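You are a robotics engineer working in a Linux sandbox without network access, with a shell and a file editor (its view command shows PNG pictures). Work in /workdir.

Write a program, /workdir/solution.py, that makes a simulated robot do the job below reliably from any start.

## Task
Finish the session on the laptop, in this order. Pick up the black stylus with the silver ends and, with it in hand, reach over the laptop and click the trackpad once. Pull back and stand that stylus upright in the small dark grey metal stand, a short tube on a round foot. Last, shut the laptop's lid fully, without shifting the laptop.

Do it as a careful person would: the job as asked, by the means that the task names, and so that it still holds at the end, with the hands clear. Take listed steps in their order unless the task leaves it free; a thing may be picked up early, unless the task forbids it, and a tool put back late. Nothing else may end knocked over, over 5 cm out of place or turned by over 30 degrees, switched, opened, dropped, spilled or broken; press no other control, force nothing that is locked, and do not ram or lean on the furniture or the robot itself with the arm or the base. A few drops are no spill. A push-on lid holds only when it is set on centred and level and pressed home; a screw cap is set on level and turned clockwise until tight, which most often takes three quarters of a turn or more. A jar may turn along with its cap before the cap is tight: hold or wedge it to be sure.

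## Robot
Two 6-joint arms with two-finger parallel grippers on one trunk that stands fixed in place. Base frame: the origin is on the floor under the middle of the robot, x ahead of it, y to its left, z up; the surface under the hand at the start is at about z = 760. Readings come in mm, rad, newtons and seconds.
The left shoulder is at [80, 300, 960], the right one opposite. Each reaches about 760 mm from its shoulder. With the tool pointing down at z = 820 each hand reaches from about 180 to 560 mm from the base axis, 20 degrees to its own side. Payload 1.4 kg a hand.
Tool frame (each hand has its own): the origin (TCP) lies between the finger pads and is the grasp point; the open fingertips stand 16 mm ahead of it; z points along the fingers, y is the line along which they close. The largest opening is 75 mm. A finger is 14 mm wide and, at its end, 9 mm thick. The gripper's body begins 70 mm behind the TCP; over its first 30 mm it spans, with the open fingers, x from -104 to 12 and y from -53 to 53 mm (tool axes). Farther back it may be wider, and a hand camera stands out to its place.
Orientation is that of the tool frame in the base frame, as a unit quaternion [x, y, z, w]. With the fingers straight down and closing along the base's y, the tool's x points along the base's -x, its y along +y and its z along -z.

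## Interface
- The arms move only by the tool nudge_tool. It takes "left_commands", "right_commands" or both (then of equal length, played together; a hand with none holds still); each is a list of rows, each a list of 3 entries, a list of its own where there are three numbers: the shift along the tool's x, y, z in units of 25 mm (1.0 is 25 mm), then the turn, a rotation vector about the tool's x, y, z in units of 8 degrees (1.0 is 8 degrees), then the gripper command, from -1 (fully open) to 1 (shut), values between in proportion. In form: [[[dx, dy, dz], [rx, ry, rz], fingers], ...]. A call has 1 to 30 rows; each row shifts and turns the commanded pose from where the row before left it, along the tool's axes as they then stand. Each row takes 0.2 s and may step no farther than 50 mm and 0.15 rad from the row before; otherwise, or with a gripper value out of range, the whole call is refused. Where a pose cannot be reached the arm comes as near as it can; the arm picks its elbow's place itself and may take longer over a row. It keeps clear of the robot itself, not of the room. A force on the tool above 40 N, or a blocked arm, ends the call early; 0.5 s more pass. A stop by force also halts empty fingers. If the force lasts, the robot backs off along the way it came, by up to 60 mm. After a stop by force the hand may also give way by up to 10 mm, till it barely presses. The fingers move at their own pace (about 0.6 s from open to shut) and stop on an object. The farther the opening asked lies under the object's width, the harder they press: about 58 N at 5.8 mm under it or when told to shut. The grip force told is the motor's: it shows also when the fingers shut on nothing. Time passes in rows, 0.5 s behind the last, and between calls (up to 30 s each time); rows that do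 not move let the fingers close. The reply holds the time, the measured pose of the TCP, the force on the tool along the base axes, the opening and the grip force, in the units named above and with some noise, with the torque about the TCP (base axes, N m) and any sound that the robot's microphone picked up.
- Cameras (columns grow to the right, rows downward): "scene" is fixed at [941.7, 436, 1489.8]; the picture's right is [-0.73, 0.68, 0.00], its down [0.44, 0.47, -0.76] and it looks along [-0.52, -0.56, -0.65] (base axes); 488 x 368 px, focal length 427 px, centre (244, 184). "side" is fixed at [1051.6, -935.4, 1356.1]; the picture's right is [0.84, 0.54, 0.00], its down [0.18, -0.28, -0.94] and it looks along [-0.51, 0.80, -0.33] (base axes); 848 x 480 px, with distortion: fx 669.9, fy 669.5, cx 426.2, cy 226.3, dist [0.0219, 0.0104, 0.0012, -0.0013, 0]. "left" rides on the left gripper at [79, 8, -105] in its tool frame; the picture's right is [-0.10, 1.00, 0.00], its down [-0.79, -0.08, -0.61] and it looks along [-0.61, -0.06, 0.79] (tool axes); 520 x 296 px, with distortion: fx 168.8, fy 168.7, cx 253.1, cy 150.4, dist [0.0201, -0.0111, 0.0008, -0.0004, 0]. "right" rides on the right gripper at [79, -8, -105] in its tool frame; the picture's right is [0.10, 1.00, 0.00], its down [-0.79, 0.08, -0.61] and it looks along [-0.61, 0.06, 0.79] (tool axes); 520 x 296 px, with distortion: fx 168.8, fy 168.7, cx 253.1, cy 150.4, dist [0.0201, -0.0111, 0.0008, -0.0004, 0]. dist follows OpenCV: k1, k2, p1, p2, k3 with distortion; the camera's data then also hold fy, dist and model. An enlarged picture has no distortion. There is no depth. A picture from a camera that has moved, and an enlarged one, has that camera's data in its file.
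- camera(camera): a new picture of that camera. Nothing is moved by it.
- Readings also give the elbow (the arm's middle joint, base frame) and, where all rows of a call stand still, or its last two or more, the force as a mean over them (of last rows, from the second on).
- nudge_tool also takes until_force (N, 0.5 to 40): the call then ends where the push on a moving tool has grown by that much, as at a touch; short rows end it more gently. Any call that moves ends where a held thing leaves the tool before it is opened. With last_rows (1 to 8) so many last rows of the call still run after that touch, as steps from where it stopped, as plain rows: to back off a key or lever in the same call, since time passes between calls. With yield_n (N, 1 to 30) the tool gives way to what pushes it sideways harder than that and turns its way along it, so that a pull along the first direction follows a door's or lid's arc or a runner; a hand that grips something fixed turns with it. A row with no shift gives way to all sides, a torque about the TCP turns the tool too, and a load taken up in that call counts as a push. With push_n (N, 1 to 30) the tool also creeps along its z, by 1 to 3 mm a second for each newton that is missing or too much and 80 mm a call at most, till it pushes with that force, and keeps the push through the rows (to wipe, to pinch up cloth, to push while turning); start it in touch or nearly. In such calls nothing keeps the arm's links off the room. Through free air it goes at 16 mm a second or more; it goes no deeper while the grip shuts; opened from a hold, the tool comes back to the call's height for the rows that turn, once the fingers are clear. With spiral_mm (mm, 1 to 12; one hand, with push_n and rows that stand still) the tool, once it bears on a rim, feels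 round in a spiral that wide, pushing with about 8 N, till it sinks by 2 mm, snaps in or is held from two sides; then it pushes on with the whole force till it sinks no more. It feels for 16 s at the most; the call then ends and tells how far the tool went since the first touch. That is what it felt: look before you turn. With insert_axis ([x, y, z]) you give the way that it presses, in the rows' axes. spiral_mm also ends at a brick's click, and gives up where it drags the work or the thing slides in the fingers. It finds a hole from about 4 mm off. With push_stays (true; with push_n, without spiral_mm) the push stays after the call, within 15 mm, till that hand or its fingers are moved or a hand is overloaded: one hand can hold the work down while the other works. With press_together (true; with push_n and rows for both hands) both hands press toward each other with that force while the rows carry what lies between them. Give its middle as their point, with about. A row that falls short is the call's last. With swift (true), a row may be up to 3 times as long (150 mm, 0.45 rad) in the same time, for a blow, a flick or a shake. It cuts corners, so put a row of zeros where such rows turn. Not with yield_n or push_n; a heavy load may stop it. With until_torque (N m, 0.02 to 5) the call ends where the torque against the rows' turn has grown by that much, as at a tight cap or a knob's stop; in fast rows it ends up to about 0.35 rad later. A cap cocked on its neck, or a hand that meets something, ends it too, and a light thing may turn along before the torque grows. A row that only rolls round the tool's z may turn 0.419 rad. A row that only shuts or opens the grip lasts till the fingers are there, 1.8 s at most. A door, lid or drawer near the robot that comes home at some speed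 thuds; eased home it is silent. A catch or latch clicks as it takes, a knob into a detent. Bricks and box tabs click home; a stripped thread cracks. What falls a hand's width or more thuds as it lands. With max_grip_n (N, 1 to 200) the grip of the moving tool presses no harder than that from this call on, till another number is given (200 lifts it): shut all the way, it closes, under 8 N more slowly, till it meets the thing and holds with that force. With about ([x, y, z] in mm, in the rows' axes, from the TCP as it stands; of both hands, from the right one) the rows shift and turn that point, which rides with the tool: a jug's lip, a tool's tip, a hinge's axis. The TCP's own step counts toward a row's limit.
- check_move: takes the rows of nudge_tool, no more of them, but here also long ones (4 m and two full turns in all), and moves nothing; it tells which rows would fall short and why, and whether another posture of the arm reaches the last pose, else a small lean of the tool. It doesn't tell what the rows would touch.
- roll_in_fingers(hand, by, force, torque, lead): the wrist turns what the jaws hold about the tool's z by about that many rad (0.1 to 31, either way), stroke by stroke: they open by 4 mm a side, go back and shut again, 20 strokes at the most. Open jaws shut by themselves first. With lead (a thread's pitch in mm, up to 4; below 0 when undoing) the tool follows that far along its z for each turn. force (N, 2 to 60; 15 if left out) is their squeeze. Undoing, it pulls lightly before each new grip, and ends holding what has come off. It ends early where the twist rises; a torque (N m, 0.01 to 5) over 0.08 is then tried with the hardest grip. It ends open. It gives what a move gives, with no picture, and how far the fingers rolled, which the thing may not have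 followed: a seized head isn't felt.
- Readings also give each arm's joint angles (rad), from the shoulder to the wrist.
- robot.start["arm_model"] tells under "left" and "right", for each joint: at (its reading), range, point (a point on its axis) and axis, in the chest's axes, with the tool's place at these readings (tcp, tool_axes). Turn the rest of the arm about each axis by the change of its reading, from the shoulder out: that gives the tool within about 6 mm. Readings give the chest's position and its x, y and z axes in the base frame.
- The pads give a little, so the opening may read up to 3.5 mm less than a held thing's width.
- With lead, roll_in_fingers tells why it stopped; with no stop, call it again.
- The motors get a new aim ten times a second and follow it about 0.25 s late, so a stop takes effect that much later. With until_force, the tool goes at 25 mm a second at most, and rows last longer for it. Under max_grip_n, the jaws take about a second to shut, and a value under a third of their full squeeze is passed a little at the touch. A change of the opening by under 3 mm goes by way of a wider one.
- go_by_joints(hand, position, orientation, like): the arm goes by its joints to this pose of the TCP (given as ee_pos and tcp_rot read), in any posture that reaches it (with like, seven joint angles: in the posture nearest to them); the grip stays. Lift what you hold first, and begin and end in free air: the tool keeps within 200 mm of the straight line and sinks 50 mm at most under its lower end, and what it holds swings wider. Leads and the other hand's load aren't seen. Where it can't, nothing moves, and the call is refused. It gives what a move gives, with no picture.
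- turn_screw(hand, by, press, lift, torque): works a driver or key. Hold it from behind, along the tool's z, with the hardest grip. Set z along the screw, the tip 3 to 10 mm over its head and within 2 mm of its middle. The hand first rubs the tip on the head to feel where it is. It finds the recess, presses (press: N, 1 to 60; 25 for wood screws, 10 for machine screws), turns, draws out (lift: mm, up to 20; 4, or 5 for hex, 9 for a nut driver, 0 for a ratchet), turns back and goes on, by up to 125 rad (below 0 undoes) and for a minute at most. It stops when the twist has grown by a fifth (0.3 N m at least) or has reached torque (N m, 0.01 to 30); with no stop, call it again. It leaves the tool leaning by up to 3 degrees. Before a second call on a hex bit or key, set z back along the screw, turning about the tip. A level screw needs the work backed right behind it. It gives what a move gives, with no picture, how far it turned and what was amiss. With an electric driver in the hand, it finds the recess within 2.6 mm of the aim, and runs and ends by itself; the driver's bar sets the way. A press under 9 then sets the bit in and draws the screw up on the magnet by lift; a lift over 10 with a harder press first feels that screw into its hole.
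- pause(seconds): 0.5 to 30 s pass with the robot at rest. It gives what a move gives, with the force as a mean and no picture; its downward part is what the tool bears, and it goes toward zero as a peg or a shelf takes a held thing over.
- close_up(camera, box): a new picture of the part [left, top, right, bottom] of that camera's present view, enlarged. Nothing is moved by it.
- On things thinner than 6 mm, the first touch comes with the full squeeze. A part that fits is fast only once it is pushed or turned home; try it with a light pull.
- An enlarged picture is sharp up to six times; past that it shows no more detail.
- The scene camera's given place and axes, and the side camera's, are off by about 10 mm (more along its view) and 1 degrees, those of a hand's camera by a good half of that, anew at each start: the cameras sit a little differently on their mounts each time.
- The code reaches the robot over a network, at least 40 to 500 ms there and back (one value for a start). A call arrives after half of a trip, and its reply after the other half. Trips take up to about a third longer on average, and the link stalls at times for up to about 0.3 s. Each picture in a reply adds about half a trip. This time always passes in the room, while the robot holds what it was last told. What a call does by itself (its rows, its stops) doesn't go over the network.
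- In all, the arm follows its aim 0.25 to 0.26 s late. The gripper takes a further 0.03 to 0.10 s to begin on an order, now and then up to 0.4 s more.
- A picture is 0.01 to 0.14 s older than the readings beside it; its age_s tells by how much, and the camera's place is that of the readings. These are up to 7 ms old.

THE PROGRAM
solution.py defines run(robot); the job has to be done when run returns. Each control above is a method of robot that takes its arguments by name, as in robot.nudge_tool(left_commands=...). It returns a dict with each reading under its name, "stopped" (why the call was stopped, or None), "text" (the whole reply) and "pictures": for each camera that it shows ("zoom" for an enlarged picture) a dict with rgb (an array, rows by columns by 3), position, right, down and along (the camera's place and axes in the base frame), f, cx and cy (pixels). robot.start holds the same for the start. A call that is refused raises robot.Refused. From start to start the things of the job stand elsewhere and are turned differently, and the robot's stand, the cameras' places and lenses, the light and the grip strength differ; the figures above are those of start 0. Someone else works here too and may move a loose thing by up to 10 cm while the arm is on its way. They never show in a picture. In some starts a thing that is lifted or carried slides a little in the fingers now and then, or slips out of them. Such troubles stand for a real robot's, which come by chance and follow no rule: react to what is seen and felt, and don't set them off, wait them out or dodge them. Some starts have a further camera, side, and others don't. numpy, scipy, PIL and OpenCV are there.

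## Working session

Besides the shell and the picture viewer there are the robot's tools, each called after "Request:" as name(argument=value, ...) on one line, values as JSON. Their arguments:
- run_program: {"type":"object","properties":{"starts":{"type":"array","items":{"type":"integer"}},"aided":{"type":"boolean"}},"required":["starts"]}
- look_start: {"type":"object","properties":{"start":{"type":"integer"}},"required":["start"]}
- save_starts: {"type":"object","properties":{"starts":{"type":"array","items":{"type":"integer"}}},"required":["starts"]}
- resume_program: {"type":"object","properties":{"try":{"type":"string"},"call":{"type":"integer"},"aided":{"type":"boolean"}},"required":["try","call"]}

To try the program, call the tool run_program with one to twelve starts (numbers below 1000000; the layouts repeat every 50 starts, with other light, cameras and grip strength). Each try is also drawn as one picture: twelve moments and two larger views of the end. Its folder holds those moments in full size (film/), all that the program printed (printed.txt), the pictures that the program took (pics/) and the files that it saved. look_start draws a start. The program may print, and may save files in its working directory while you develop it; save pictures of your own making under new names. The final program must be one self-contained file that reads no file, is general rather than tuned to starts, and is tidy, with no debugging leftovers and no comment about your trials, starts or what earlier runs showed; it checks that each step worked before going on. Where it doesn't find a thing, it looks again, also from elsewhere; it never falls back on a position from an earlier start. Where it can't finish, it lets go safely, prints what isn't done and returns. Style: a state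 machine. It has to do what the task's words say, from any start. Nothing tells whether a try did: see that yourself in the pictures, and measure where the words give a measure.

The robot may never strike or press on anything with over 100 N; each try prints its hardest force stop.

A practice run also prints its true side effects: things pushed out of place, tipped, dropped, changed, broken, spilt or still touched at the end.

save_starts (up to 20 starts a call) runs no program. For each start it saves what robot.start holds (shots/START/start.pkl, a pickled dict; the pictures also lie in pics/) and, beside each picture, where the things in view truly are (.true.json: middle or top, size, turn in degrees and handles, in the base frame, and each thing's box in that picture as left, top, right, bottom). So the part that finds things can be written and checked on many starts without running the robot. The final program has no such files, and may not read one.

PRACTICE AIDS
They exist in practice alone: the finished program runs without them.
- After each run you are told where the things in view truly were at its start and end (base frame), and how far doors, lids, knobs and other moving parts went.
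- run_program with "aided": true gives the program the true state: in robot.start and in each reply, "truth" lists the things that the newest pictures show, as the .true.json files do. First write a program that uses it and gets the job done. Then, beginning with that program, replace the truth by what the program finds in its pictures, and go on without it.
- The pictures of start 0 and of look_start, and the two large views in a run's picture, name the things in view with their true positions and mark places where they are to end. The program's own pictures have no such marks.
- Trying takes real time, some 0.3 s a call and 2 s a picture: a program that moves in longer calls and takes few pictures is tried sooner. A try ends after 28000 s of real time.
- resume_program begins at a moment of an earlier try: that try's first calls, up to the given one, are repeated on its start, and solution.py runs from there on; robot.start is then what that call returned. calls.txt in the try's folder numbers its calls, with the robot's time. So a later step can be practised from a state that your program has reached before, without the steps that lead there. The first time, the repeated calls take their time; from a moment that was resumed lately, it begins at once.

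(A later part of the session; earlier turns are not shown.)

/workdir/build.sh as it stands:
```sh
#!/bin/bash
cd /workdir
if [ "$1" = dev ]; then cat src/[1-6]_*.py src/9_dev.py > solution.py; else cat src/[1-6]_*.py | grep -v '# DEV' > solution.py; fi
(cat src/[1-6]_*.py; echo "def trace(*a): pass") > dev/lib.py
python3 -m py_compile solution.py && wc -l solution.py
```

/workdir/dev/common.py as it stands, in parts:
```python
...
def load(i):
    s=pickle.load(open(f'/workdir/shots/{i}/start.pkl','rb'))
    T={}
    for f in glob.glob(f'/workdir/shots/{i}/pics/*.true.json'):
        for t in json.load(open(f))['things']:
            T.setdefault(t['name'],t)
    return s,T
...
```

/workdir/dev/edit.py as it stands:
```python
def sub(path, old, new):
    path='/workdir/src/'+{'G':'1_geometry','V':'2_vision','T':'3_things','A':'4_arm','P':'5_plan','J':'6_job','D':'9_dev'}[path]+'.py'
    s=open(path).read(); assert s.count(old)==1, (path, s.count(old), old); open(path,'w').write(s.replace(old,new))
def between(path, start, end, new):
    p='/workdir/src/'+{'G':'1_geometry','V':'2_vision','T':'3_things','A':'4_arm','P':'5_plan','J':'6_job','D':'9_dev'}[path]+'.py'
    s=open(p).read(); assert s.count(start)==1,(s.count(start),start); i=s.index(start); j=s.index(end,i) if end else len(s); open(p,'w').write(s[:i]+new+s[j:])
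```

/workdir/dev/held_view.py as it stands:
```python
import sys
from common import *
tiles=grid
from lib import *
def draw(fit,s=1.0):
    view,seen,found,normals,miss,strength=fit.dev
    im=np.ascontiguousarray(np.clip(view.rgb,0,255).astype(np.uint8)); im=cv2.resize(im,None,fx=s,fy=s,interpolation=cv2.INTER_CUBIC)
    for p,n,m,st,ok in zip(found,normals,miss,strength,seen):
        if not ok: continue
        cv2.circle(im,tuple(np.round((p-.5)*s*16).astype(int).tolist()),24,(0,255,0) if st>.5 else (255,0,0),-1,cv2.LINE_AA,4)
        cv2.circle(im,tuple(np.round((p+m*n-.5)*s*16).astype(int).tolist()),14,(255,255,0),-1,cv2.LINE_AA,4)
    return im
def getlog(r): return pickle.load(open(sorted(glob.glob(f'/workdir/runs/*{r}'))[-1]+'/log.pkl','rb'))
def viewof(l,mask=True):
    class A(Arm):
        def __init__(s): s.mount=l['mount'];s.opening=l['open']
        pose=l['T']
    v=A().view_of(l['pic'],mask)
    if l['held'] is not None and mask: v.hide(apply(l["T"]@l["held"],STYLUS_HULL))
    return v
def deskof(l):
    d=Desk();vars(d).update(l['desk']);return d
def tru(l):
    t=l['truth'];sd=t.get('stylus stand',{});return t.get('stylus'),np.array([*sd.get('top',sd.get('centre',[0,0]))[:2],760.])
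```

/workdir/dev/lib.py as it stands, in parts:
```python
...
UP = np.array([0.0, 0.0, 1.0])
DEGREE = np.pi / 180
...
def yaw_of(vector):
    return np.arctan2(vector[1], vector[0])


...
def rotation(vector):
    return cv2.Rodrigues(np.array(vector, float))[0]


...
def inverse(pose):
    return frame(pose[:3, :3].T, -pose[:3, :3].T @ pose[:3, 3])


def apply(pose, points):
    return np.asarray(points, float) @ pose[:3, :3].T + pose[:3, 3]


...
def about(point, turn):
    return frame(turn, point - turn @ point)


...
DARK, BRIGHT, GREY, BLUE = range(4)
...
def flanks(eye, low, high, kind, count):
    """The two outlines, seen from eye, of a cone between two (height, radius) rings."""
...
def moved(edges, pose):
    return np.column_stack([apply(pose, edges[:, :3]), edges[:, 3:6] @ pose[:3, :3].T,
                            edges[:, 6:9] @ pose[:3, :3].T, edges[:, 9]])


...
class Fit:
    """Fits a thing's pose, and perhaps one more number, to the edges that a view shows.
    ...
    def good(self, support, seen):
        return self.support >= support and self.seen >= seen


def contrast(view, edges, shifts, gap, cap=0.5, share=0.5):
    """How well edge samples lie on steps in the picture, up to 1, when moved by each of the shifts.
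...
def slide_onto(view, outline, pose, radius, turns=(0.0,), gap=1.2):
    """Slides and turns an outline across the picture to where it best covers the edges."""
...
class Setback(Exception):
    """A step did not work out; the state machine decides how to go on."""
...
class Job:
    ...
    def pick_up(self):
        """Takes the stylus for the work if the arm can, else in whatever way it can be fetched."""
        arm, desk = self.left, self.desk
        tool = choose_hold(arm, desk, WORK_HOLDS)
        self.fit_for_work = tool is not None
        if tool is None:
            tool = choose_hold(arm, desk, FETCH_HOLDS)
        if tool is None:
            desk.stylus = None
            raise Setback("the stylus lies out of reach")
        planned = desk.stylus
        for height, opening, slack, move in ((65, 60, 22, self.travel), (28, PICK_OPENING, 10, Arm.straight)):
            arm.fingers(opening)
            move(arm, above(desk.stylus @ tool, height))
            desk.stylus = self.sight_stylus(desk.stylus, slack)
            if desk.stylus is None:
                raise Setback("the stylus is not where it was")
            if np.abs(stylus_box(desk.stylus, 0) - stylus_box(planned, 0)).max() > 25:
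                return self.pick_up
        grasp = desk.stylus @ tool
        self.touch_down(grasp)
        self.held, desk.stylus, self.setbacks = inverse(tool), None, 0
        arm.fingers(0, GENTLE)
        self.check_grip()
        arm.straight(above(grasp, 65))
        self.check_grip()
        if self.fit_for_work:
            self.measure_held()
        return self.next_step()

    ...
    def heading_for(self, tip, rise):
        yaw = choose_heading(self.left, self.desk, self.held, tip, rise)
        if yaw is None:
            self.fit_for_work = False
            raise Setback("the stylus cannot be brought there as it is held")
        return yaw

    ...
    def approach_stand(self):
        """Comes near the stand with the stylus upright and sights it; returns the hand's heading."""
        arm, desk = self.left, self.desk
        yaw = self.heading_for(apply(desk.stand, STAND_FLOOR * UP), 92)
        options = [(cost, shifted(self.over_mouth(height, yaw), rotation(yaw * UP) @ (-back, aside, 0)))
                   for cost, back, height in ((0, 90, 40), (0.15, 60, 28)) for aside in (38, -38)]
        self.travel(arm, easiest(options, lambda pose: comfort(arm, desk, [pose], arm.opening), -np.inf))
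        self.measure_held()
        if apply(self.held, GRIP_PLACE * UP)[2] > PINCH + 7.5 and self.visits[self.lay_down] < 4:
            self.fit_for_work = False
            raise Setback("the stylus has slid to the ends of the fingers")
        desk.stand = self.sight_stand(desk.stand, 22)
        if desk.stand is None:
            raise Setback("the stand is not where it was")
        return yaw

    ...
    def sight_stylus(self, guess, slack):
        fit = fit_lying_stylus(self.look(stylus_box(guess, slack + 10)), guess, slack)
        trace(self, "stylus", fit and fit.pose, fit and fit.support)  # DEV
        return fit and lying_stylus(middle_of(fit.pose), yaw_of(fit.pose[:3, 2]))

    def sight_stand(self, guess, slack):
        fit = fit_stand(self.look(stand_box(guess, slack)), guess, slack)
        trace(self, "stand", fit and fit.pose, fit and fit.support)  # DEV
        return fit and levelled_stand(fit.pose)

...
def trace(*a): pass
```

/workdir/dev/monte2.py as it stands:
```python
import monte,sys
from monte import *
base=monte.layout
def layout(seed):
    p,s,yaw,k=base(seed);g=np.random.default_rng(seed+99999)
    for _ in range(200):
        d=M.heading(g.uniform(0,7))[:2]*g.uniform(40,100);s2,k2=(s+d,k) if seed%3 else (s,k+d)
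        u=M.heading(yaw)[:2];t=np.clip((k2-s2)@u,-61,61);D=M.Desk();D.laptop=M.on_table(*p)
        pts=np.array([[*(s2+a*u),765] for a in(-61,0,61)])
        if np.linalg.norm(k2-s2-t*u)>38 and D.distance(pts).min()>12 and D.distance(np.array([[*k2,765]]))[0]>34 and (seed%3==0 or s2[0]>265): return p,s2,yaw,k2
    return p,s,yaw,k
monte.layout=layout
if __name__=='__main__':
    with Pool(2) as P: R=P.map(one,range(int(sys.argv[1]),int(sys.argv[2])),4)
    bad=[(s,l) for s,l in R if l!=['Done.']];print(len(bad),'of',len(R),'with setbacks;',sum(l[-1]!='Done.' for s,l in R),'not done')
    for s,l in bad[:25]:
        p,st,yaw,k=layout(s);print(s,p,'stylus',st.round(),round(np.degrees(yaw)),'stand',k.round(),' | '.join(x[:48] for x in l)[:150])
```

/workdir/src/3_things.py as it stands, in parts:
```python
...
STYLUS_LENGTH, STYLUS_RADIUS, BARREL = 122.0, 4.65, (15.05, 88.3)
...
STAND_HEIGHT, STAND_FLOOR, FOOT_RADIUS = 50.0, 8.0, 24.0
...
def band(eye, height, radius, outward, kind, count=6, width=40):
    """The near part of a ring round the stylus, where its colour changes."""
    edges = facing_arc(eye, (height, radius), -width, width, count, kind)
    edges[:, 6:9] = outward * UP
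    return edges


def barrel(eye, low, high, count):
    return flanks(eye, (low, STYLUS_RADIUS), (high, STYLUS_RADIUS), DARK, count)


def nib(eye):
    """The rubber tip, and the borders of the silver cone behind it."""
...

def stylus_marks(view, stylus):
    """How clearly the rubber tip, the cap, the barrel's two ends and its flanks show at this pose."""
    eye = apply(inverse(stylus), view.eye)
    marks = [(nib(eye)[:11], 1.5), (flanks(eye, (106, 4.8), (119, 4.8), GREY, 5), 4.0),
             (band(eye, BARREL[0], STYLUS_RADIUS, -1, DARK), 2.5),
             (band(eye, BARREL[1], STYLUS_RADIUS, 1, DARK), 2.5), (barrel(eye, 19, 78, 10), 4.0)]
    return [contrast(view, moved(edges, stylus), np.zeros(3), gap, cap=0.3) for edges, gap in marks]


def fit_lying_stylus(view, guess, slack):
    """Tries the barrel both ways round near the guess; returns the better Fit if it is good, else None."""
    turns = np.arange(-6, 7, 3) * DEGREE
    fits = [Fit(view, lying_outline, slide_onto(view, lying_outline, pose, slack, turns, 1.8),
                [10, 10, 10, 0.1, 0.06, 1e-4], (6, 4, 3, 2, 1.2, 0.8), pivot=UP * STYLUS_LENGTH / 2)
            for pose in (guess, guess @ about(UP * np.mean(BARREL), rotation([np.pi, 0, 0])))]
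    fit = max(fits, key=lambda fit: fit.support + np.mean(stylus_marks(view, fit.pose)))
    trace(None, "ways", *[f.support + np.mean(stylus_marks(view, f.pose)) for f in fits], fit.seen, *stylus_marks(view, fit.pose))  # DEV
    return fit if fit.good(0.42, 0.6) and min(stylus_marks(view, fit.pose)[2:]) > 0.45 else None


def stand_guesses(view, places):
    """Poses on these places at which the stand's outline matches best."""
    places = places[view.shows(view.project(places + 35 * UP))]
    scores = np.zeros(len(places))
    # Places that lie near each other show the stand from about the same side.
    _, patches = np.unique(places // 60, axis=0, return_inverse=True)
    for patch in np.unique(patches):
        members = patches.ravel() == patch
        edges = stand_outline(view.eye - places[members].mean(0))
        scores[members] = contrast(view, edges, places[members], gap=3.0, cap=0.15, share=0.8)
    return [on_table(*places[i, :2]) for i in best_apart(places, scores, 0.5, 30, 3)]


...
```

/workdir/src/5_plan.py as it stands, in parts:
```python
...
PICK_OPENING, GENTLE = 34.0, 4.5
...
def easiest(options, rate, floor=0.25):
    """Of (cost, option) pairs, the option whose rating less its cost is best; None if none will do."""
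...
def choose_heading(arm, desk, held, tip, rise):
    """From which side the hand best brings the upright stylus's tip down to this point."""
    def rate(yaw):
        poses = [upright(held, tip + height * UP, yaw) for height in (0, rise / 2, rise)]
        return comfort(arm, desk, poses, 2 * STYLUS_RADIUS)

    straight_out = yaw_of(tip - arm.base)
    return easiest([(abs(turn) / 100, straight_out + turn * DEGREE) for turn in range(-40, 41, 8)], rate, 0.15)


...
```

View /workdir/out/a.png

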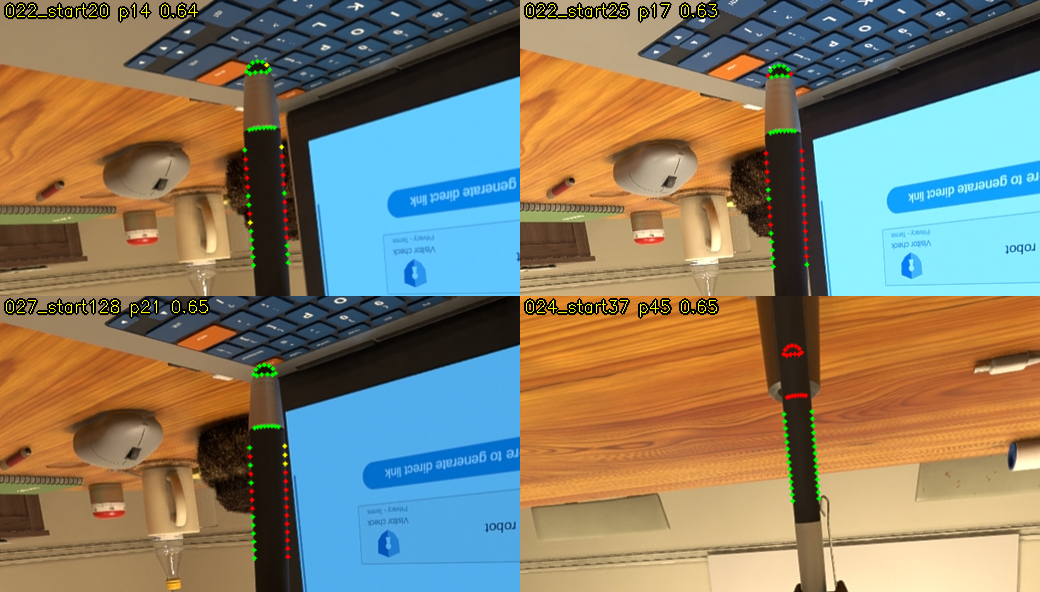

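```bash
cd /workdir; grep -n "def measure_held" -A18 src/6_job.py; grep -n "heading_for" src/6_job.py; grep -n "choose_heading" -r src dev/*.py | grep -v lib; cd dev; cat > held5.py <<'E'
import re
from held_view import *
from multiprocessing import Pool
np.set_printoptions(precision=2,suppress=True,linewidth=200)
def one(r):
    L=pickle.load(open(r+'/log.pkl','rb'));o=[]
    for line in open(r+'/trace.txt'):
        w=line.split()
        if w[2]=='held':
            i=int(w[1][1:]);l=L[i-1];front=viewof(dict(l,held=None));rear=viewof(L[i],False)
            g=slide_onto(front,held_outline,l['T']@l['held'],9)
            f=Fit(front,held_outline,g,[3,3,6,.03,.15,1e-4,.3],(5,3,2,1.2,.8,.5),.08,64*UP,[rear])
            o.append((r[-12:],i,l['state'],np.array([f.support,*stylus_marks(front,f.pose)])[[0,1,3,5]]))
    return o
with Pool(2) as p: o=sum(p.map(one,[r for r in sorted(glob.glob('/workdir/runs/02[1-9]_*')) if os.path.exists(r+'/log.pkl')]),[])
print(len(o))
for x in sorted(o,key=lambda x:x[3][2])[:10]: print(x)
print('stow lowest support');
for x in sorted([x for x in o if x[2]=='stow'],key=lambda x:x[3][0])[:9]: print(x)
E
python3 held5.py
```

```text
454:    def measure_held(self):
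455-        """Measures how the stylus sits in the fingers, for it may have slid."""
456-        self.check_grip()
457-        arm = self.left
458-        for slack, turns in ((9, [0.0]), (28, np.arange(-9, 10, 3) * DEGREE)):
459-            front = arm.look(stylus_box(arm.pose @ self.held, slack, 45))
460-            guess = slide_onto(front, held_outline, arm.pose @ self.held, slack, turns)
461-            rear = arm.look(stylus_box(guess, 10, BARREL[1], BARREL[1]), mask=False)
462-            fit = Fit(front, held_outline, guess, [3, 3, 6, 0.03, 0.15, 1e-4, 0.3], (5, 3, 2, 1.2, 0.8, 0.5),
463-                      0.08, GRIP_PLACE * UP, [rear])
464-            trace(self, "held", inverse(arm.pose) @ fit.pose, fit.support, fit.seen, fit.extra)  # DEV
465-            if fit.good(0.6, 0.6):
466-                self.held = inverse(arm.pose) @ fit.pose
467-                return
468-        self.fit_for_work = False
469-        raise Setback("the stylus is not seen in the fingers")
470-
471-
472-def run(robot):
156:        yaw = self.heading_for(pad, 55)
333:    def heading_for(self, tip, rise):
350:        yaw = self.heading_for(apply(desk.stand, STAND_FLOOR * UP), 92)
src/5_plan.py:160:def choose_heading(arm, desk, held, tip, rise):
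src/6_job.py:334:        yaw = choose_heading(self.left, self.desk, self.held, tip, rise)
dev/plan_test.py:28:        y=choose_heading(L,d,held,tip,rise)
244
('/024_start37', 45, 'stow', array([ 0.65, -0.01, -0.01,  0.9 ]))
('/024_start37', 43, 'stow', array([ 0.59, -0.01, -0.01,  1.  ]))
('/024_start37', 38, 'stow', array([0.59, 0.03, 0.01, 1.  ]))
('/024_start37', 40, 'stow', array([0.61, 0.08, 0.02, 1.  ]))
('/023_start22', 15, 'pick_up', array([1.  , 0.86, 0.99, 0.97]))
('/021_start13', 15, 'pick_up', array([1. , 0.9, 1. , 1. ]))
('/021_start13', 17, 'click', array([0.87, 0.79, 1.  , 0.81]))
('/021_start13', 20, 'stow', array([1.  , 0.82, 1.  , 1.  ]))
('/021_start13', 23, 'stow', array([1.  , 0.79, 1.  , 1.  ]))
('/021_start13', 26, 'stow', array([1.  , 0.73, 1.  , 1.  ]))
stow lowest support
('/024_start37', 38, 'stow', array([0.59, 0.03, 0.01, 1.  ]))
('/024_start37', 43, 'stow', array([ 0.59, -0.01, -0.01,  1.  ]))
('/024_start37', 40, 'stow', array([0.61, 0.08, 0.02, 1.  ]))
('/024_start37', 45, 'stow', array([ 0.65, -0.01, -0.01,  0.9 ]))
('027_start130', 74, 'stow', array([0.71, 0.82, 1.  , 0.68]))
('027_start130', 71, 'stow', array([0.72, 0.82, 1.  , 0.69]))
('027_start130', 55, 'stow', array([0.72, 0.81, 1.  , 0.7 ]))
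('027_start130', 39, 'stow', array([0.73, 0.85, 1.  , 0.68]))
('027_start130', 27, 'stow', array([0.74, 0.97, 1.  , 0.69]))
```

```bash
cd /workdir; python3 - <<'E'
import sys; sys.path.insert(0,'dev')
from edit import *
between('T','def stylus_marks(view, stylus):','def stand_guesses','''def stylus_marks(view, stylus):
    """How clearly each part of the stylus shows at this pose, up to 1."""
    eye = apply(inverse(stylus), view.eye)
    marks = {"tip": (nib(eye)[:11], 1.5),
             "barrel's front": (band(eye, BARREL[0], STYLUS_RADIUS, -1, DARK), 2.5),
             "barrel's flanks": (barrel(eye, 19, 78, 10), 4.0),
             "barrel's back": (band(eye, BARREL[1], STYLUS_RADIUS, 1, DARK), 2.5),
             "cap": (flanks(eye, (106, 4.8), (119, 4.8), GREY, 5), 4.0)}
    return {name: contrast(view, moved(edges, stylus), np.zeros(3), gap, cap=0.3)
            for name, (edges, gap) in marks.items()}


def fit_lying_stylus(view, guess, slack):
    """Tries the barrel both ways round near the guess; returns the better Fit if it is good, else None."""
    turns = np.arange(-6, 7, 3) * DEGREE
    fits = [Fit(view, lying_outline, slide_onto(view, lying_outline, pose, slack, turns, 1.8),
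                [10, 10, 10, 0.1, 0.06, 1e-4], (6, 4, 3, 2, 1.2, 0.8), pivot=UP * STYLUS_LENGTH / 2)
            for pose in (guess, guess @ about(UP * np.mean(BARREL), rotation([np.pi, 0, 0])))]
    fit = max(fits, key=lambda fit: fit.support + np.mean(list(stylus_marks(view, fit.pose).values())))
    barrel_shows = all(mark > 0.45 for name, mark in stylus_marks(view, fit.pose).items() if "barrel" in name)
    trace(None, "ways", *[f.support + np.mean(list(stylus_marks(view, f.pose).values())) for f in fits], fit.seen, *stylus_marks(view, fit.pose).values())  # DEV
    return fit if fit.good(0.42, 0.6) and barrel_shows else None


''')
sub('J','''            if fit.good(0.6, 0.6):
                self.held''','''            # The flanks may be lost against something dark; the border of the silver cone never is.
            if fit.good(0.35, 0.6) and stylus_marks(front, fit.pose)["barrel's front"] > 0.6:
                self.held''')
sub('P','''def choose_heading(arm, desk, held, tip, rise):
    """From which side the hand best brings the upright stylus's tip down to this point."""''','''def choose_heading(arm, desk, held, tip, rise, attempt):
    """From which side the hand best brings the upright stylus's tip down to this point.

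    Each attempt prefers another side, so that the camera has another background.
    """''')
sub('P','''    straight_out = yaw_of(tip - arm.base)
    return easiest([(abs(turn) / 100, straight_out + turn * DEGREE) for turn in range(-40, 41, 8)], rate, 0.15)''','''    straight_out, preferred = yaw_of(tip - arm.base), (-24, 0, 24)[attempt % 3]
    options = [(abs(turn - preferred) / 100, straight_out + turn * DEGREE) for turn in range(-40, 41, 8)]
    return easiest(options, rate, 0.15)''')
sub('J','self.heading_for(pad, 55)','self.heading_for(pad, 55, self.visits[self.click])')
sub('J','self.heading_for(apply(desk.stand, STAND_FLOOR * UP), 92)','self.heading_for(apply(desk.stand, STAND_FLOOR * UP), 92, self.visits[self.stow])')
sub('J','def heading_for(self, tip, rise):','def heading_for(self, tip, rise, attempt):')
sub('J','self.held, tip, rise)','self.held, tip, rise, attempt)')
sub('J','''            desk.stylus = self.sight_stylus(desk.stylus, slack)
            if desk.stylus is None:
                raise Setback("the stylus is not where it was")
''','''            seen = self.sight_stylus(desk.stylus, slack)
            # Where the second, closer look keeps failing, the first has to do.
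            if seen is not None or opening > PICK_OPENING or self.setbacks < 2:
                desk.stylus = seen
            if desk.stylus is None:
                raise Setback("the stylus is not where it was")
''')
sub('J','''        desk.stand = self.sight_stand(desk.stand, 22)
        if desk.stand is None:
''','''        seen = self.sight_stand(desk.stand, 22)
        # After a new search the stand need not be made out from here: its mouth is sighted next.
        if seen is not None or not self.setbacks:
            desk.stand = seen
        if desk.stand is None:
''')
E
grep -n "def easiest" -A11 src/5_plan.py; ./build.sh dev; cd dev; grep -n "choose_heading\|heading_for" mock.py monte*.py; python3 mock.py 7 | tail -3
```

```text
73:def easiest(options, rate, floor=0.25):
74-    """Of (cost, option) pairs, the option whose rating less its cost is best; None if none will do."""
75-    best, best_score = None, -np.inf
76-    for cost, option in sorted(options, key=lambda pair: pair[0]):
77-        if 1 - cost <= best_score:
78-            break
79-        rating = rate(option)
80-        if rating > floor and rating - cost > best_score:
81-            best, best_score = option, rating - cost
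82-    return best
83-
84-
1571 solution.py
                                                               ^^^^^^^^^^^^^^^^^^^^^^^^^^^^^^^^^^^
AttributeError: 'list' object has no attribute 'values'
```

```bash
cd /workdir/dev; grep -n "stylus_marks" mock.py monte.py monte2.py; cat mock.py | cut -c1-220 | head -70
```

```text
mock.py:41:    wrap('stylus_marks',lambda *a:[1,1,1,1]);M.run(Fake(i))
monte.py:13:M.Fit=FF;M.View=V;M.slide_onto=lambda v,o,p,*a,**k:p;M.stylus_marks=lambda *a:[1,1,1,1];M.stands_in=lambda *a:True
"""dry run for syntax/name errors only: kinematic robot, stale pictures"""
import sys,runpy,os
from common import *
from lib import frame,rotation,Rotation,camera_pose,inverse
class Fake:
    class Refused(Exception):pass
    def __init__(s,i):
        s.start,_=load(i);s.start['truth']=json.load(open(f'/workdir/shots/{i}/pics/000_scene.true.json'))['things'];s.r=dict(s.start)
        s.m={k:inverse(s.T(k))@camera_pose(s.start['pictures'][k]) for k in('left','right')}
    def T(s,side): return frame(Rotation.from_quat(s.r[side+'_tcp_rot']).as_matrix(),s.r[side+'_ee_pos'])
    def nudge_tool(s,**k):
        r=dict(s.r)
        for side in('left','right'):
            T=s.T(side);rows=k.get(side+'_commands',[]);assert len(rows)<=30
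            for d,w,g in rows:
                d=np.array(d)*25;w=np.radians(np.array(w)*8);assert np.linalg.norm(d)<=50 and np.linalg.norm(w)<=.15 and abs(g)<=1
                T=T@frame(rotation(w),d);r[side+'_opening']=max(7.6,(1-g)*37.5)
            r[side+'_ee_pos']=T[:3,3].tolist();r[side+'_tcp_rot']=Rotation.from_matrix(T[:3,:3]).as_quat().tolist()
        r['text']='heard: click';s.r=r;return r
    def pause(s,seconds):return s.r
    def pic(s,c):
        if c in('scene','side'):return s.start['pictures'][c]
        P=s.T(c)@s.m[c];return dict(s.start['pictures'][c],position=P[:3,3],right=P[:3,0],down=P[:3,1],along=P[:3,2])
    def camera(s,camera):return dict(text='',stopped=None,pictures={camera:s.pic(camera)})
    def close_up(s,camera,box):return dict(text='',stopped=None,pictures={'zoom':s.pic(camera)})
if __name__=='__main__':
    os.chdir('/tmp');import importlib.util as U
    sp=U.spec_from_file_location('sol','/workdir/solution.py');M=U.module_from_spec(sp);sp.loader.exec_module(M)
    i=int(sys.argv[1]);_,T=load(i)
    lap=M.on_table(*T['laptop lid']['pivot'][:2]);sd=T['stylus stand'];stand=M.on_table(*sd.get('top',sd.get('centre'))[:2])
    sty=M.lying_stylus(np.array([*T['stylus']['centre'][:2],764.75]),T['stylus']['yaw']*M.DEGREE)
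    # run the real code, then replace its findings
    F=M.Fit.__init__
    def init(s,views,outline,pose,spread,reaches,angle=0.,pivot=np.zeros(3),also=()):
        F(s,views,outline,pose,spread,reaches[:1],angle,pivot,also);s.pose,s.extra,s.support,s.seen=pose,angle,1.,1.
    M.Fit.__init__=init
    def wrap(name,res):
        f=getattr(M,name);setattr(M,name,lambda *a,**k:(f(*a,**k),res(*a,**k))[1])
    wrap('slide_onto',lambda v,o,p,*a,**k:p);wrap('stylus_guesses',lambda *a:[sty]);wrap('stand_guesses',lambda *a:[stand])
    wrap('find_laptop',lambda v:M.fit_laptop(v,lap,M.LID_OPEN,.1))
    wrap('stylus_marks',lambda *a:[1,1,1,1]);M.run(Fake(i))
```

```bash
cd /workdir/dev; sed -i "s/lambda \*a:\[1,1,1,1\]/lambda *a:{\"barrel's front\":1}/" mock.py monte.py; python3 mock.py 7 | tail -3; python3 monte.py 0 40 | tail -4
```

```text
Not done: more than one click was heard
21 [ 560 -100] stylus [296. 325.] 62 stand [584. 120.] Not done: more than one click was heard
22 [ 660 -100] stylus [420. 116.] 176 stand [678. 184.] Not done: more than one click was heard
23 [ 610 -150] stylus [375. 217.] -54 stand [580. 123.] Not done: more than one click was heard
24 [ 610 -150] stylus [426. 183.] 25 stand [589. 159.] Not done: more than one click was heard
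```

Request:
run_program(starts=[110,130,102,115,116], aided=true)

```text
start 110: the program ran to its end; ended at 255 s after 137 calls; force stops 0; side effects: none; picture: runs/028_start110/film.png
truly, at the start (base frame, mm): stylus middle [487.0, 108.0, 765.0], turned -6.0 degrees; trackpad middle [485.0, -100.0, 768.0], slid to -0.0 (shut 0.0, open 1.0); stylus stand top [621.0, 312.0, 768.0], turned -136.0 degrees; laptop lid middle [677.0, -100.0, 880.0], turned to 95.7 degrees (shut 0.0, open 105.0); right shift key middle [566.0, -217.0, 771.0], slid to -0.0 (shut 0.0, open 1.0); right ctrl key middle [547.0, -171.0, 771.0], slid to -0.0 (shut 0.0, open 1.0); enter key middle [585.0, -221.0, 772.0], slid to -0.0 (shut 0.0, open 1.0); slash key middle [566.0, -186.0, 771.0], slid to -0.0 (shut 0.0, open 1.0); menu key middle [547.0, -152.0, 771.0], slid to -0.0 (shut 0.0, open 1.0); quote key middle [585.0, -195.0, 772.0], slid to -0.0 (shut 0.0, open 1.0); full stop key middle [566.0, -167.0, 771.0], slid to -0.0 (shut 0.0, open 1.0); backslash key middle [604.0, -229.0, 772.0], slid to -0.0 (shut 0.0, open 1.0); memory card middle [612.0, -258.0, 769.0], turned 0.0 degrees; stylus stand middle [621.0, 312.0, 785.0], turned -136.0 degrees; right alt key middle [547.0, -133.0, 771.0], slid to -0.0 (shut 0.0, open 1.0); semicolon key middle [585.0, -176.0, 772.0], slid to -0.0 (shut 0.0, open 1.0)
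truly, at the end (base frame, mm): stylus middle [623.0, 316.0, 829.0], turned 39.0 degrees; trackpad middle [485.0, -100.0, 768.0], slid to -0.0 (shut 0.0, open 1.0); stylus stand top [621.0, 312.0, 768.0], turned -136.0 degrees; laptop lid middle [548.0, -100.0, 774.0], turned to -0.0 degrees (shut 0.0, open 105.0); right arrow key middle [542.0, -229.0, 771.0], slid to -0.0 (shut 0.0, open 1.0); down arrow key middle [542.0, -210.0, 771.0], slid to -0.0 (shut 0.0, open 1.0); up arrow key middle [551.0, -210.0, 771.0], slid to -0.0 (shut 0.0, open 1.0); left arrow key middle [542.0, -190.0, 771.0], slid to -0.0 (shut 0.0, open 1.0); right shift key middle [566.0, -217.0, 771.0], slid to -0.0 (shut 0.0, open 1.0); right ctrl key middle [547.0, -171.0, 771.0], slid to -0.0 (shut 0.0, open 1.0); stylus stand middle [621.0, 312.0, 785.0], turned -136.0 degrees; slash key middle [566.0, -186.0, 771.0], slid to -0.0 (shut 0.0, open 1.0); enter key middle [585.0, -221.0, 772.0], slid to -0.0 (shut 0.0, open 1.0); menu key middle [547.0, -152.0, 771.0], slid to -0.0 (shut 0.0, open 1.0); full stop key middle [566.0, -167.0, 771.0], slid to -0.0 (shut 0.0, open 1.0); quote key middle [585.0, -195.0, 772.0], slid to -0.0 (shut 0.0, open 1.0)
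truly, parts that move: trackpad slides from 0 (shut) to 1 (open) mm: -0 at the start, -0 to -0 on the way, -0 at the end; laptop lid turns from 0 (shut) to 105 (open) degrees: 95.7 at the start, -0 to 95.7 on the way, -0 at the end; right shift key slides from 0 (shut) to 1 (open) mm: -0 at the start, -0 to -0 on the way, -0 at the end; right ctrl key slides from 0 (shut) to 1 (open) mm: -0 at the start, -0 to -0 on the way, -0 at the end; enter key slides from 0 (shut) to 1 (open) mm: -0 at the start, -0 to -0 on the way, -0 at the end; slash key slides from 0 (shut) to 1 (open) mm: -0 at the start, -0 to -0 on the way, -0 at the end; menu key slides from 0 (shut) to 1 (open) mm: -0 at the start, -0 to -0 on the way, -0 at the end; quote key slides from 0 (shut) to 1 (open) mm: -0 at the start, -0 to -0 on the way, -0 at the end
shut_lid: the laptop may have been moved
Done.

start 130: the program ran to its end; ended at 254 s after 132 calls; force stops 0; side effects: none; picture: runs/028_start130/film.png
truly, at the start (base frame, mm): stylus middle [406.0, 157.0, 765.0], turned 121.0 degrees; trackpad middle [435.0, -100.0, 768.0], slid to -0.0 (shut 0.0, open 1.0); stylus stand top [541.0, 101.0, 768.0], turned 175.0 degrees; laptop lid middle [627.0, -100.0, 880.0], turned to 95.7 degrees (shut 0.0, open 105.0); right shift key middle [516.0, -217.0, 771.0], slid to -0.0 (shut 0.0, open 1.0); enter key middle [535.0, -221.0, 772.0], slid to -0.0 (shut 0.0, open 1.0); right ctrl key middle [497.0, -171.0, 771.0], slid to -0.0 (shut 0.0, open 1.0); slash key middle [516.0, -186.0, 771.0], slid to -0.0 (shut 0.0, open 1.0); memory card middle [562.0, -258.0, 769.0], turned 0.0 degrees; backslash key middle [554.0, -229.0, 772.0], slid to -0.0 (shut 0.0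, open 1.0); quote key middle [535.0, -195.0, 772.0], slid to -0.0 (shut 0.0, open 1.0); menu key middle [497.0, -152.0, 771.0], slid to -0.0 (shut 0.0, open 1.0); full stop key middle [516.0, -167.0, 771.0], slid to -0.0 (shut 0.0, open 1.0); semicolon key middle [535.0, -176.0, 772.0], slid to -0.0 (shut 0.0, open 1.0); left bracket key middle [554.0, -190.0, 772.0], slid to -0.0 (shut 0.0, open 1.0); backspace key middle [574.0, -224.0, 773.0], slid to -0.0 (shut 0.0, open 1.0)
truly, at the end (base frame, mm): stylus middle [539.0, 104.0, 829.0], turned 150.0 degrees; trackpad middle [435.0, -100.0, 768.0], slid to -0.0 (shut 0.0, open 1.0); stylus stand top [541.0, 101.0, 768.0], turned 175.0 degrees; laptop lid middle [498.0, -100.0, 774.0], turned to -0.0 degrees (shut 0.0, open 105.0); right shift key middle [516.0, -217.0, 771.0], slid to -0.0 (shut 0.0, open 1.0); right ctrl key middle [497.0, -171.0, 771.0], slid to -0.0 (shut 0.0, open 1.0); enter key middle [535.0, -221.0, 772.0], slid to -0.0 (shut 0.0, open 1.0); slash key middle [516.0, -186.0, 771.0], slid to -0.0 (shut 0.0, open 1.0); menu key middle [497.0, -152.0, 771.0], slid to -0.0 (shut 0.0, open 1.0); memory card middle [561.0, -258.0, 769.0], turned 0.0 degrees; quote key middle [535.0, -195.0, 772.0], slid to -0.0 (shut 0.0, open 1.0); full stop key middle [516.0, -167.0, 771.0], slid to -0.0 (shut 0.0, open 1.0); right bracket key middle [554.0, -210.0, 772.0], slid to -0.0 (shut 0.0, open 1.0); semicolon key middle [535.0, -176.0, 772.0], slid to -0.0 (shut 0.0, open 1.0); right alt key middle [497.0, -133.0, 771.0], slid to -0.0 (shut 0.0, open 1.0); comma key middle [516.0, -148.0, 771.0], slid to -0.0 (shut 0.0, open 1.0)
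truly, parts that move: trackpad slides from 0 (shut) to 1 (open) mm: -0 at the start, -0 to 0.6 on the way, -0 at the end; laptop lid turns from 0 (shut) to 105 (open) degrees: 95.7 at the start, -0 to 95.7 on the way, -0 at the end; right shift key slides from 0 (shut) to 1 (open) mm: -0 at the start, -0 to -0 on the way, -0 at the end; enter key slides from 0 (shut) to 1 (open) mm: -0 at the start, -0 to -0 on the way, -0 at the end; right ctrl key slides from 0 (shut) to 1 (open) mm: -0 at the start, -0 to -0 on the way, -0 at the end; slash key slides from 0 (shut) to 1 (open) mm: -0 at the start, -0 to -0 on the way, -0 at the end; backslash key slides from 0 (shut) to 1 (open) mm: -0 at the start, -0 to -0 on the way, -0 at the end; quote key slides from 0 (shut) to 1 (open) mm: -0 at the start, -0 to -0 on the way, -0 at the end
Done.

start 102: the program ran to its end; ended at 178 s after 100 calls; force stops 0; side effects: none; picture: runs/028_start102/film.png
truly, at the start (base frame, mm): stylus middle [361.0, 206.0, 765.0], turned 35.0 degrees; trackpad middle [435.0, -100.0, 768.0], slid to -0.0 (shut 0.0, open 1.0); stylus stand top [666.0, 204.0, 768.0], turned -1.0 degrees; laptop lid middle [627.0, -100.0, 880.0], turned to 95.7 degrees (shut 0.0, open 105.0); right arrow key middle [492.0, -229.0, 771.0], slid to -0.0 (shut 0.0, open 1.0); right shift key middle [516.0, -217.0, 771.0], slid to -0.0 (shut 0.0, open 1.0); enter key middle [535.0, -221.0, 772.0], slid to -0.0 (shut 0.0, open 1.0); right ctrl key middle [497.0, -171.0, 771.0], slid to -0.0 (shut 0.0, open 1.0); slash key middle [516.0, -186.0, 771.0], slid to -0.0 (shut 0.0, open 1.0); memory card middle [562.0, -258.0, 769.0], turned 0.0 degrees; backslash key middle [554.0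, -229.0, 772.0], slid to -0.0 (shut 0.0, open 1.0); quote key middle [535.0, -195.0, 772.0], slid to -0.0 (shut 0.0, open 1.0); menu key middle [497.0, -152.0, 771.0], slid to -0.0 (shut 0.0, open 1.0); full stop key middle [516.0, -167.0, 771.0], slid to -0.0 (shut 0.0, open 1.0); right bracket key middle [554.0, -210.0, 772.0], slid to -0.0 (shut 0.0, open 1.0); semicolon key middle [535.0, -176.0, 772.0], slid to -0.0 (shut 0.0, open 1.0)
truly, at the end (base frame, mm): stylus middle [664.0, 203.0, 829.0], turned -102.0 degrees; trackpad middle [435.0, -100.0, 768.0], slid to -0.0 (shut 0.0, open 1.0); stylus stand top [665.0, 204.0, 768.0], turned -1.0 degrees; laptop lid middle [498.0, -100.0, 774.0], turned to -0.0 degrees (shut 0.0, open 105.0); down arrow key middle [492.0, -210.0, 771.0], slid to -0.0 (shut 0.0, open 1.0); left arrow key middle [492.0, -190.0, 771.0], slid to -0.0 (shut 0.0, open 1.0); right shift key middle [516.0, -217.0, 771.0], slid to -0.0 (shut 0.0, open 1.0); right ctrl key middle [497.0, -171.0, 771.0], slid to -0.0 (shut 0.0, open 1.0); enter key middle [535.0, -221.0, 772.0], slid to -0.0 (shut 0.0, open 1.0); slash key middle [516.0, -186.0, 771.0], slid to -0.0 (shut 0.0, open 1.0); menu key middle [497.0, -152.0, 771.0], slid to -0.0 (shut 0.0, open 1.0); quote key middle [535.0, -195.0, 772.0], slid to -0.0 (shut 0.0, open 1.0); backslash key middle [554.0, -229.0, 772.0], slid to -0.0 (shut 0.0, open 1.0); memory card middle [561.0, -258.0, 769.0], turned 0.0 degrees; full stop key middle [516.0, -167.0, 771.0], slid to -0.0 (shut 0.0, open 1.0); right bracket key middle [554.0, -210.0, 772.0], slid to -0.0 (shut 0.0, open 1.0)
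truly, parts that move: trackpad slides from 0 (shut) to 1 (open) mm: -0 at the start, -0 to 0.6 on the way, -0 at the end; laptop lid turns from 0 (shut) to 105 (open) degrees: 95.7 at the start, -0 to 95.7 on the way, -0 at the end; right arrow key slides from 0 (shut) to 1 (open) mm: -0 at the start, -0 to -0 on the way, -0 at the end; right shift key slides from 0 (shut) to 1 (open) mm: -0 at the start, -0 to -0 on the way, -0 at the end; enter key slides from 0 (shut) to 1 (open) mm: -0 at the start, -0 to -0 on the way, -0 at the end; right ctrl key slides from 0 (shut) to 1 (open) mm: -0 at the start, -0 to -0 on the way, -0 at the end; slash key slides from 0 (shut) to 1 (open) mm: -0 at the start, -0 to -0 on the way, -0 at the end; backslash key slides from 0 (shut) to 1 (open) mm: -0 at the start, -0 to -0 on the way, -0 at the end
Done.

start 115: the program ran to its end; ended at 207 s after 128 calls; force stops 0; side effects: none; picture: runs/028_start115/film.png
truly, at the start (base frame, mm): stylus middle [553.0, 297.0, 765.0], turned -161.0 degrees; trackpad middle [435.0, -50.0, 768.0], slid to -0.0 (shut 0.0, open 1.0); stylus stand top [527.0, 175.0, 768.0], turned -112.0 degrees; laptop lid middle [627.0, -50.0, 880.0], turned to 95.7 degrees (shut 0.0, open 105.0); up arrow key middle [501.0, -160.0, 771.0], slid to -0.0 (shut 0.0, open 1.0); right shift key middle [516.0, -167.0, 771.0], slid to -0.0 (shut 0.0, open 1.0); left arrow key middle [492.0, -140.0, 771.0], slid to -0.0 (shut 0.0, open 1.0); enter key middle [535.0, -171.0, 772.0], slid to -0.0 (shut 0.0, open 1.0); memory card middle [562.0, -208.0, 769.0], turned 0.0 degrees; slash key middle [516.0, -136.0, 771.0], slid to -0.0 (shut 0.0, open 1.0); right ctrl key middle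 [497.0, -121.0, 771.0], slid to -0.0 (shut 0.0, open 1.0); backspace key middle [574.0, -174.0, 773.0], slid to -0.0 (shut 0.0, open 1.0); full stop key middle [516.0, -117.0, 771.0], slid to -0.0 (shut 0.0, open 1.0); semicolon key middle [535.0, -126.0, 772.0], slid to -0.0 (shut 0.0, open 1.0); menu key middle [497.0, -102.0, 771.0], slid to -0.0 (shut 0.0, open 1.0); comma key middle [516.0, -98.0, 771.0], slid to -0.0 (shut 0.0, open 1.0)
truly, at the end (base frame, mm): stylus middle [525.0, 176.0, 829.0], turned -170.0 degrees; trackpad middle [435.0, -50.0, 768.0], slid to -0.0 (shut 0.0, open 1.0); stylus stand top [527.0, 175.0, 768.0], turned -111.0 degrees; laptop lid middle [498.0, -50.0, 774.0], turned to -0.0 degrees (shut 0.0, open 105.0); down arrow key middle [492.0, -160.0, 771.0], slid to -0.0 (shut 0.0, open 1.0); right shift key middle [516.0, -167.0, 771.0], slid to -0.0 (shut 0.0, open 1.0); left arrow key middle [492.0, -140.0, 771.0], slid to -0.0 (shut 0.0, open 1.0); stylus stand middle [527.0, 175.0, 785.0], turned -111.0 degrees; enter key middle [535.0, -171.0, 772.0], slid to -0.0 (shut 0.0, open 1.0); memory card middle [561.0, -208.0, 769.0], turned 0.0 degrees; right ctrl key middle [497.0, -121.0, 771.0], slid to -0.0 (shut 0.0, open 1.0); slash key middle [516.0, -136.0, 771.0], slid to -0.0 (shut 0.0, open 1.0); backslash key middle [554.0, -179.0, 772.0], slid to -0.0 (shut 0.0, open 1.0); quote key middle [535.0, -145.0, 772.0], slid to -0.0 (shut 0.0, open 1.0); right bracket key middle [554.0, -160.0, 772.0], slid to -0.0 (shut 0.0, open 1.0); menu key middle [497.0, -102.0, 771.0], slid to -0.0 (shut 0.0, open 1.0)
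truly, parts that move: trackpad slides from 0 (shut) to 1 (open) mm: -0 at the start, -0 to 0.6 on the way, -0 at the end; laptop lid turns from 0 (shut) to 105 (open) degrees: 95.7 at the start, -0 to 95.7 on the way, -0 at the end; up arrow key slides from 0 (shut) to 1 (open) mm: -0 at the start, -0 to -0 on the way, -0 at the end; right shift key slides from 0 (shut) to 1 (open) mm: -0 at the start, -0 to -0 on the way, -0 at the end; left arrow key slides from 0 (shut) to 1 (open) mm: -0 at the start, -0 to -0 on the way, -0 at the end; enter key slides from 0 (shut) to 1 (open) mm: -0 at the start, -0 to -0 on the way, -0 at the end; slash key slides from 0 (shut) to 1 (open) mm: -0 at the start, -0 to -0 on the way, -0 at the end; right ctrl key slides from 0 (shut) to 1 (open) mm: -0 at the start, -0 to -0 on the way, -0 at the end
Done.

start 116: the program ran to its end; ended at 236 s after 130 calls; force stops 0; side effects: none; picture: runs/028_start116/film.png
truly, at the start (base frame, mm): stylus middle [518.0, 188.0, 765.0], turned 9.0 degrees; trackpad middle [435.0, -100.0, 768.0], slid to -0.0 (shut 0.0, open 1.0); stylus stand top [614.0, 101.0, 768.0], turned 176.0 degrees; laptop lid middle [627.0, -100.0, 880.0], turned to 95.7 degrees (shut 0.0, open 105.0); right arrow key middle [492.0, -229.0, 771.0], slid to -0.0 (shut 0.0, open 1.0); right shift key middle [516.0, -217.0, 771.0], slid to -0.0 (shut 0.0, open 1.0); enter key middle [535.0, -221.0, 772.0], slid to -0.0 (shut 0.0, open 1.0); right ctrl key middle [497.0, -171.0, 771.0], slid to -0.0 (shut 0.0, open 1.0); slash key middle [516.0, -186.0, 771.0], slid to -0.0 (shut 0.0, open 1.0); memory card middle [562.0, -258.0, 769.0], turned 0.0 degrees; backslash key middle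 [554.0, -229.0, 772.0], slid to -0.0 (shut 0.0, open 1.0); quote key middle [535.0, -195.0, 772.0], slid to -0.0 (shut 0.0, open 1.0); menu key middle [497.0, -152.0, 771.0], slid to -0.0 (shut 0.0, open 1.0); full stop key middle [516.0, -167.0, 771.0], slid to -0.0 (shut 0.0, open 1.0); right bracket key middle [554.0, -210.0, 772.0], slid to -0.0 (shut 0.0, open 1.0); semicolon key middle [535.0, -176.0, 772.0], slid to -0.0 (shut 0.0, open 1.0)
truly, at the end (base frame, mm): stylus middle [613.0, 102.0, 829.0], turned -171.0 degrees; trackpad middle [435.0, -100.0, 768.0], slid to -0.0 (shut 0.0, open 1.0); stylus stand top [614.0, 101.0, 768.0], turned 176.0 degrees; laptop lid middle [498.0, -100.0, 774.0], turned to -0.0 degrees (shut 0.0, open 105.0); down arrow key middle [492.0, -210.0, 771.0], slid to -0.0 (shut 0.0, open 1.0); left arrow key middle [492.0, -190.0, 771.0], slid to -0.0 (shut 0.0, open 1.0); right shift key middle [516.0, -217.0, 771.0], slid to -0.0 (shut 0.0, open 1.0); right ctrl key middle [497.0, -171.0, 771.0], slid to -0.0 (shut 0.0, open 1.0); enter key middle [535.0, -221.0, 772.0], slid to -0.0 (shut 0.0, open 1.0); slash key middle [516.0, -186.0, 771.0], slid to -0.0 (shut 0.0, open 1.0); menu key middle [497.0, -152.0, 771.0], slid to -0.0 (shut 0.0, open 1.0); quote key middle [535.0, -195.0, 772.0], slid to -0.0 (shut 0.0, open 1.0); memory card middle [561.0, -258.0, 769.0], turned 0.0 degrees; backslash key middle [554.0, -229.0, 772.0], slid to -0.0 (shut 0.0, open 1.0); full stop key middle [516.0, -167.0, 771.0], slid to -0.0 (shut 0.0, open 1.0); right bracket key middle [554.0, -210.0, 772.0], slid to -0.0 (shut 0.0, open 1.0)
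truly, parts that move: trackpad slides from 0 (shut) to 1 (open) mm: -0 at the start, -0 to 0.6 on the way, -0 at the end; laptop lid turns from 0 (shut) to 105 (open) degrees: 95.7 at the start, -0 to 95.7 on the way, -0 at the end; right arrow key slides from 0 (shut) to 1 (open) mm: -0 at the start, -0 to -0 on the way, -0 at the end; right shift key slides from 0 (shut) to 1 (open) mm: -0 at the start, -0 to -0 on the way, -0 at the end; enter key slides from 0 (shut) to 1 (open) mm: -0 at the start, -0 to -0 on the way, -0 at the end; right ctrl key slides from 0 (shut) to 1 (open) mm: -0 at the start, -0 to -0 on the way, -0 at the end; slash key slides from 0 (shut) to 1 (open) mm: -0 at the start, -0 to -0 on the way, -0 at the end; backslash key slides from 0 (shut) to 1 (open) mm: -0 at the start, -0 to -0 on the way, -0 at the end
Done.
```

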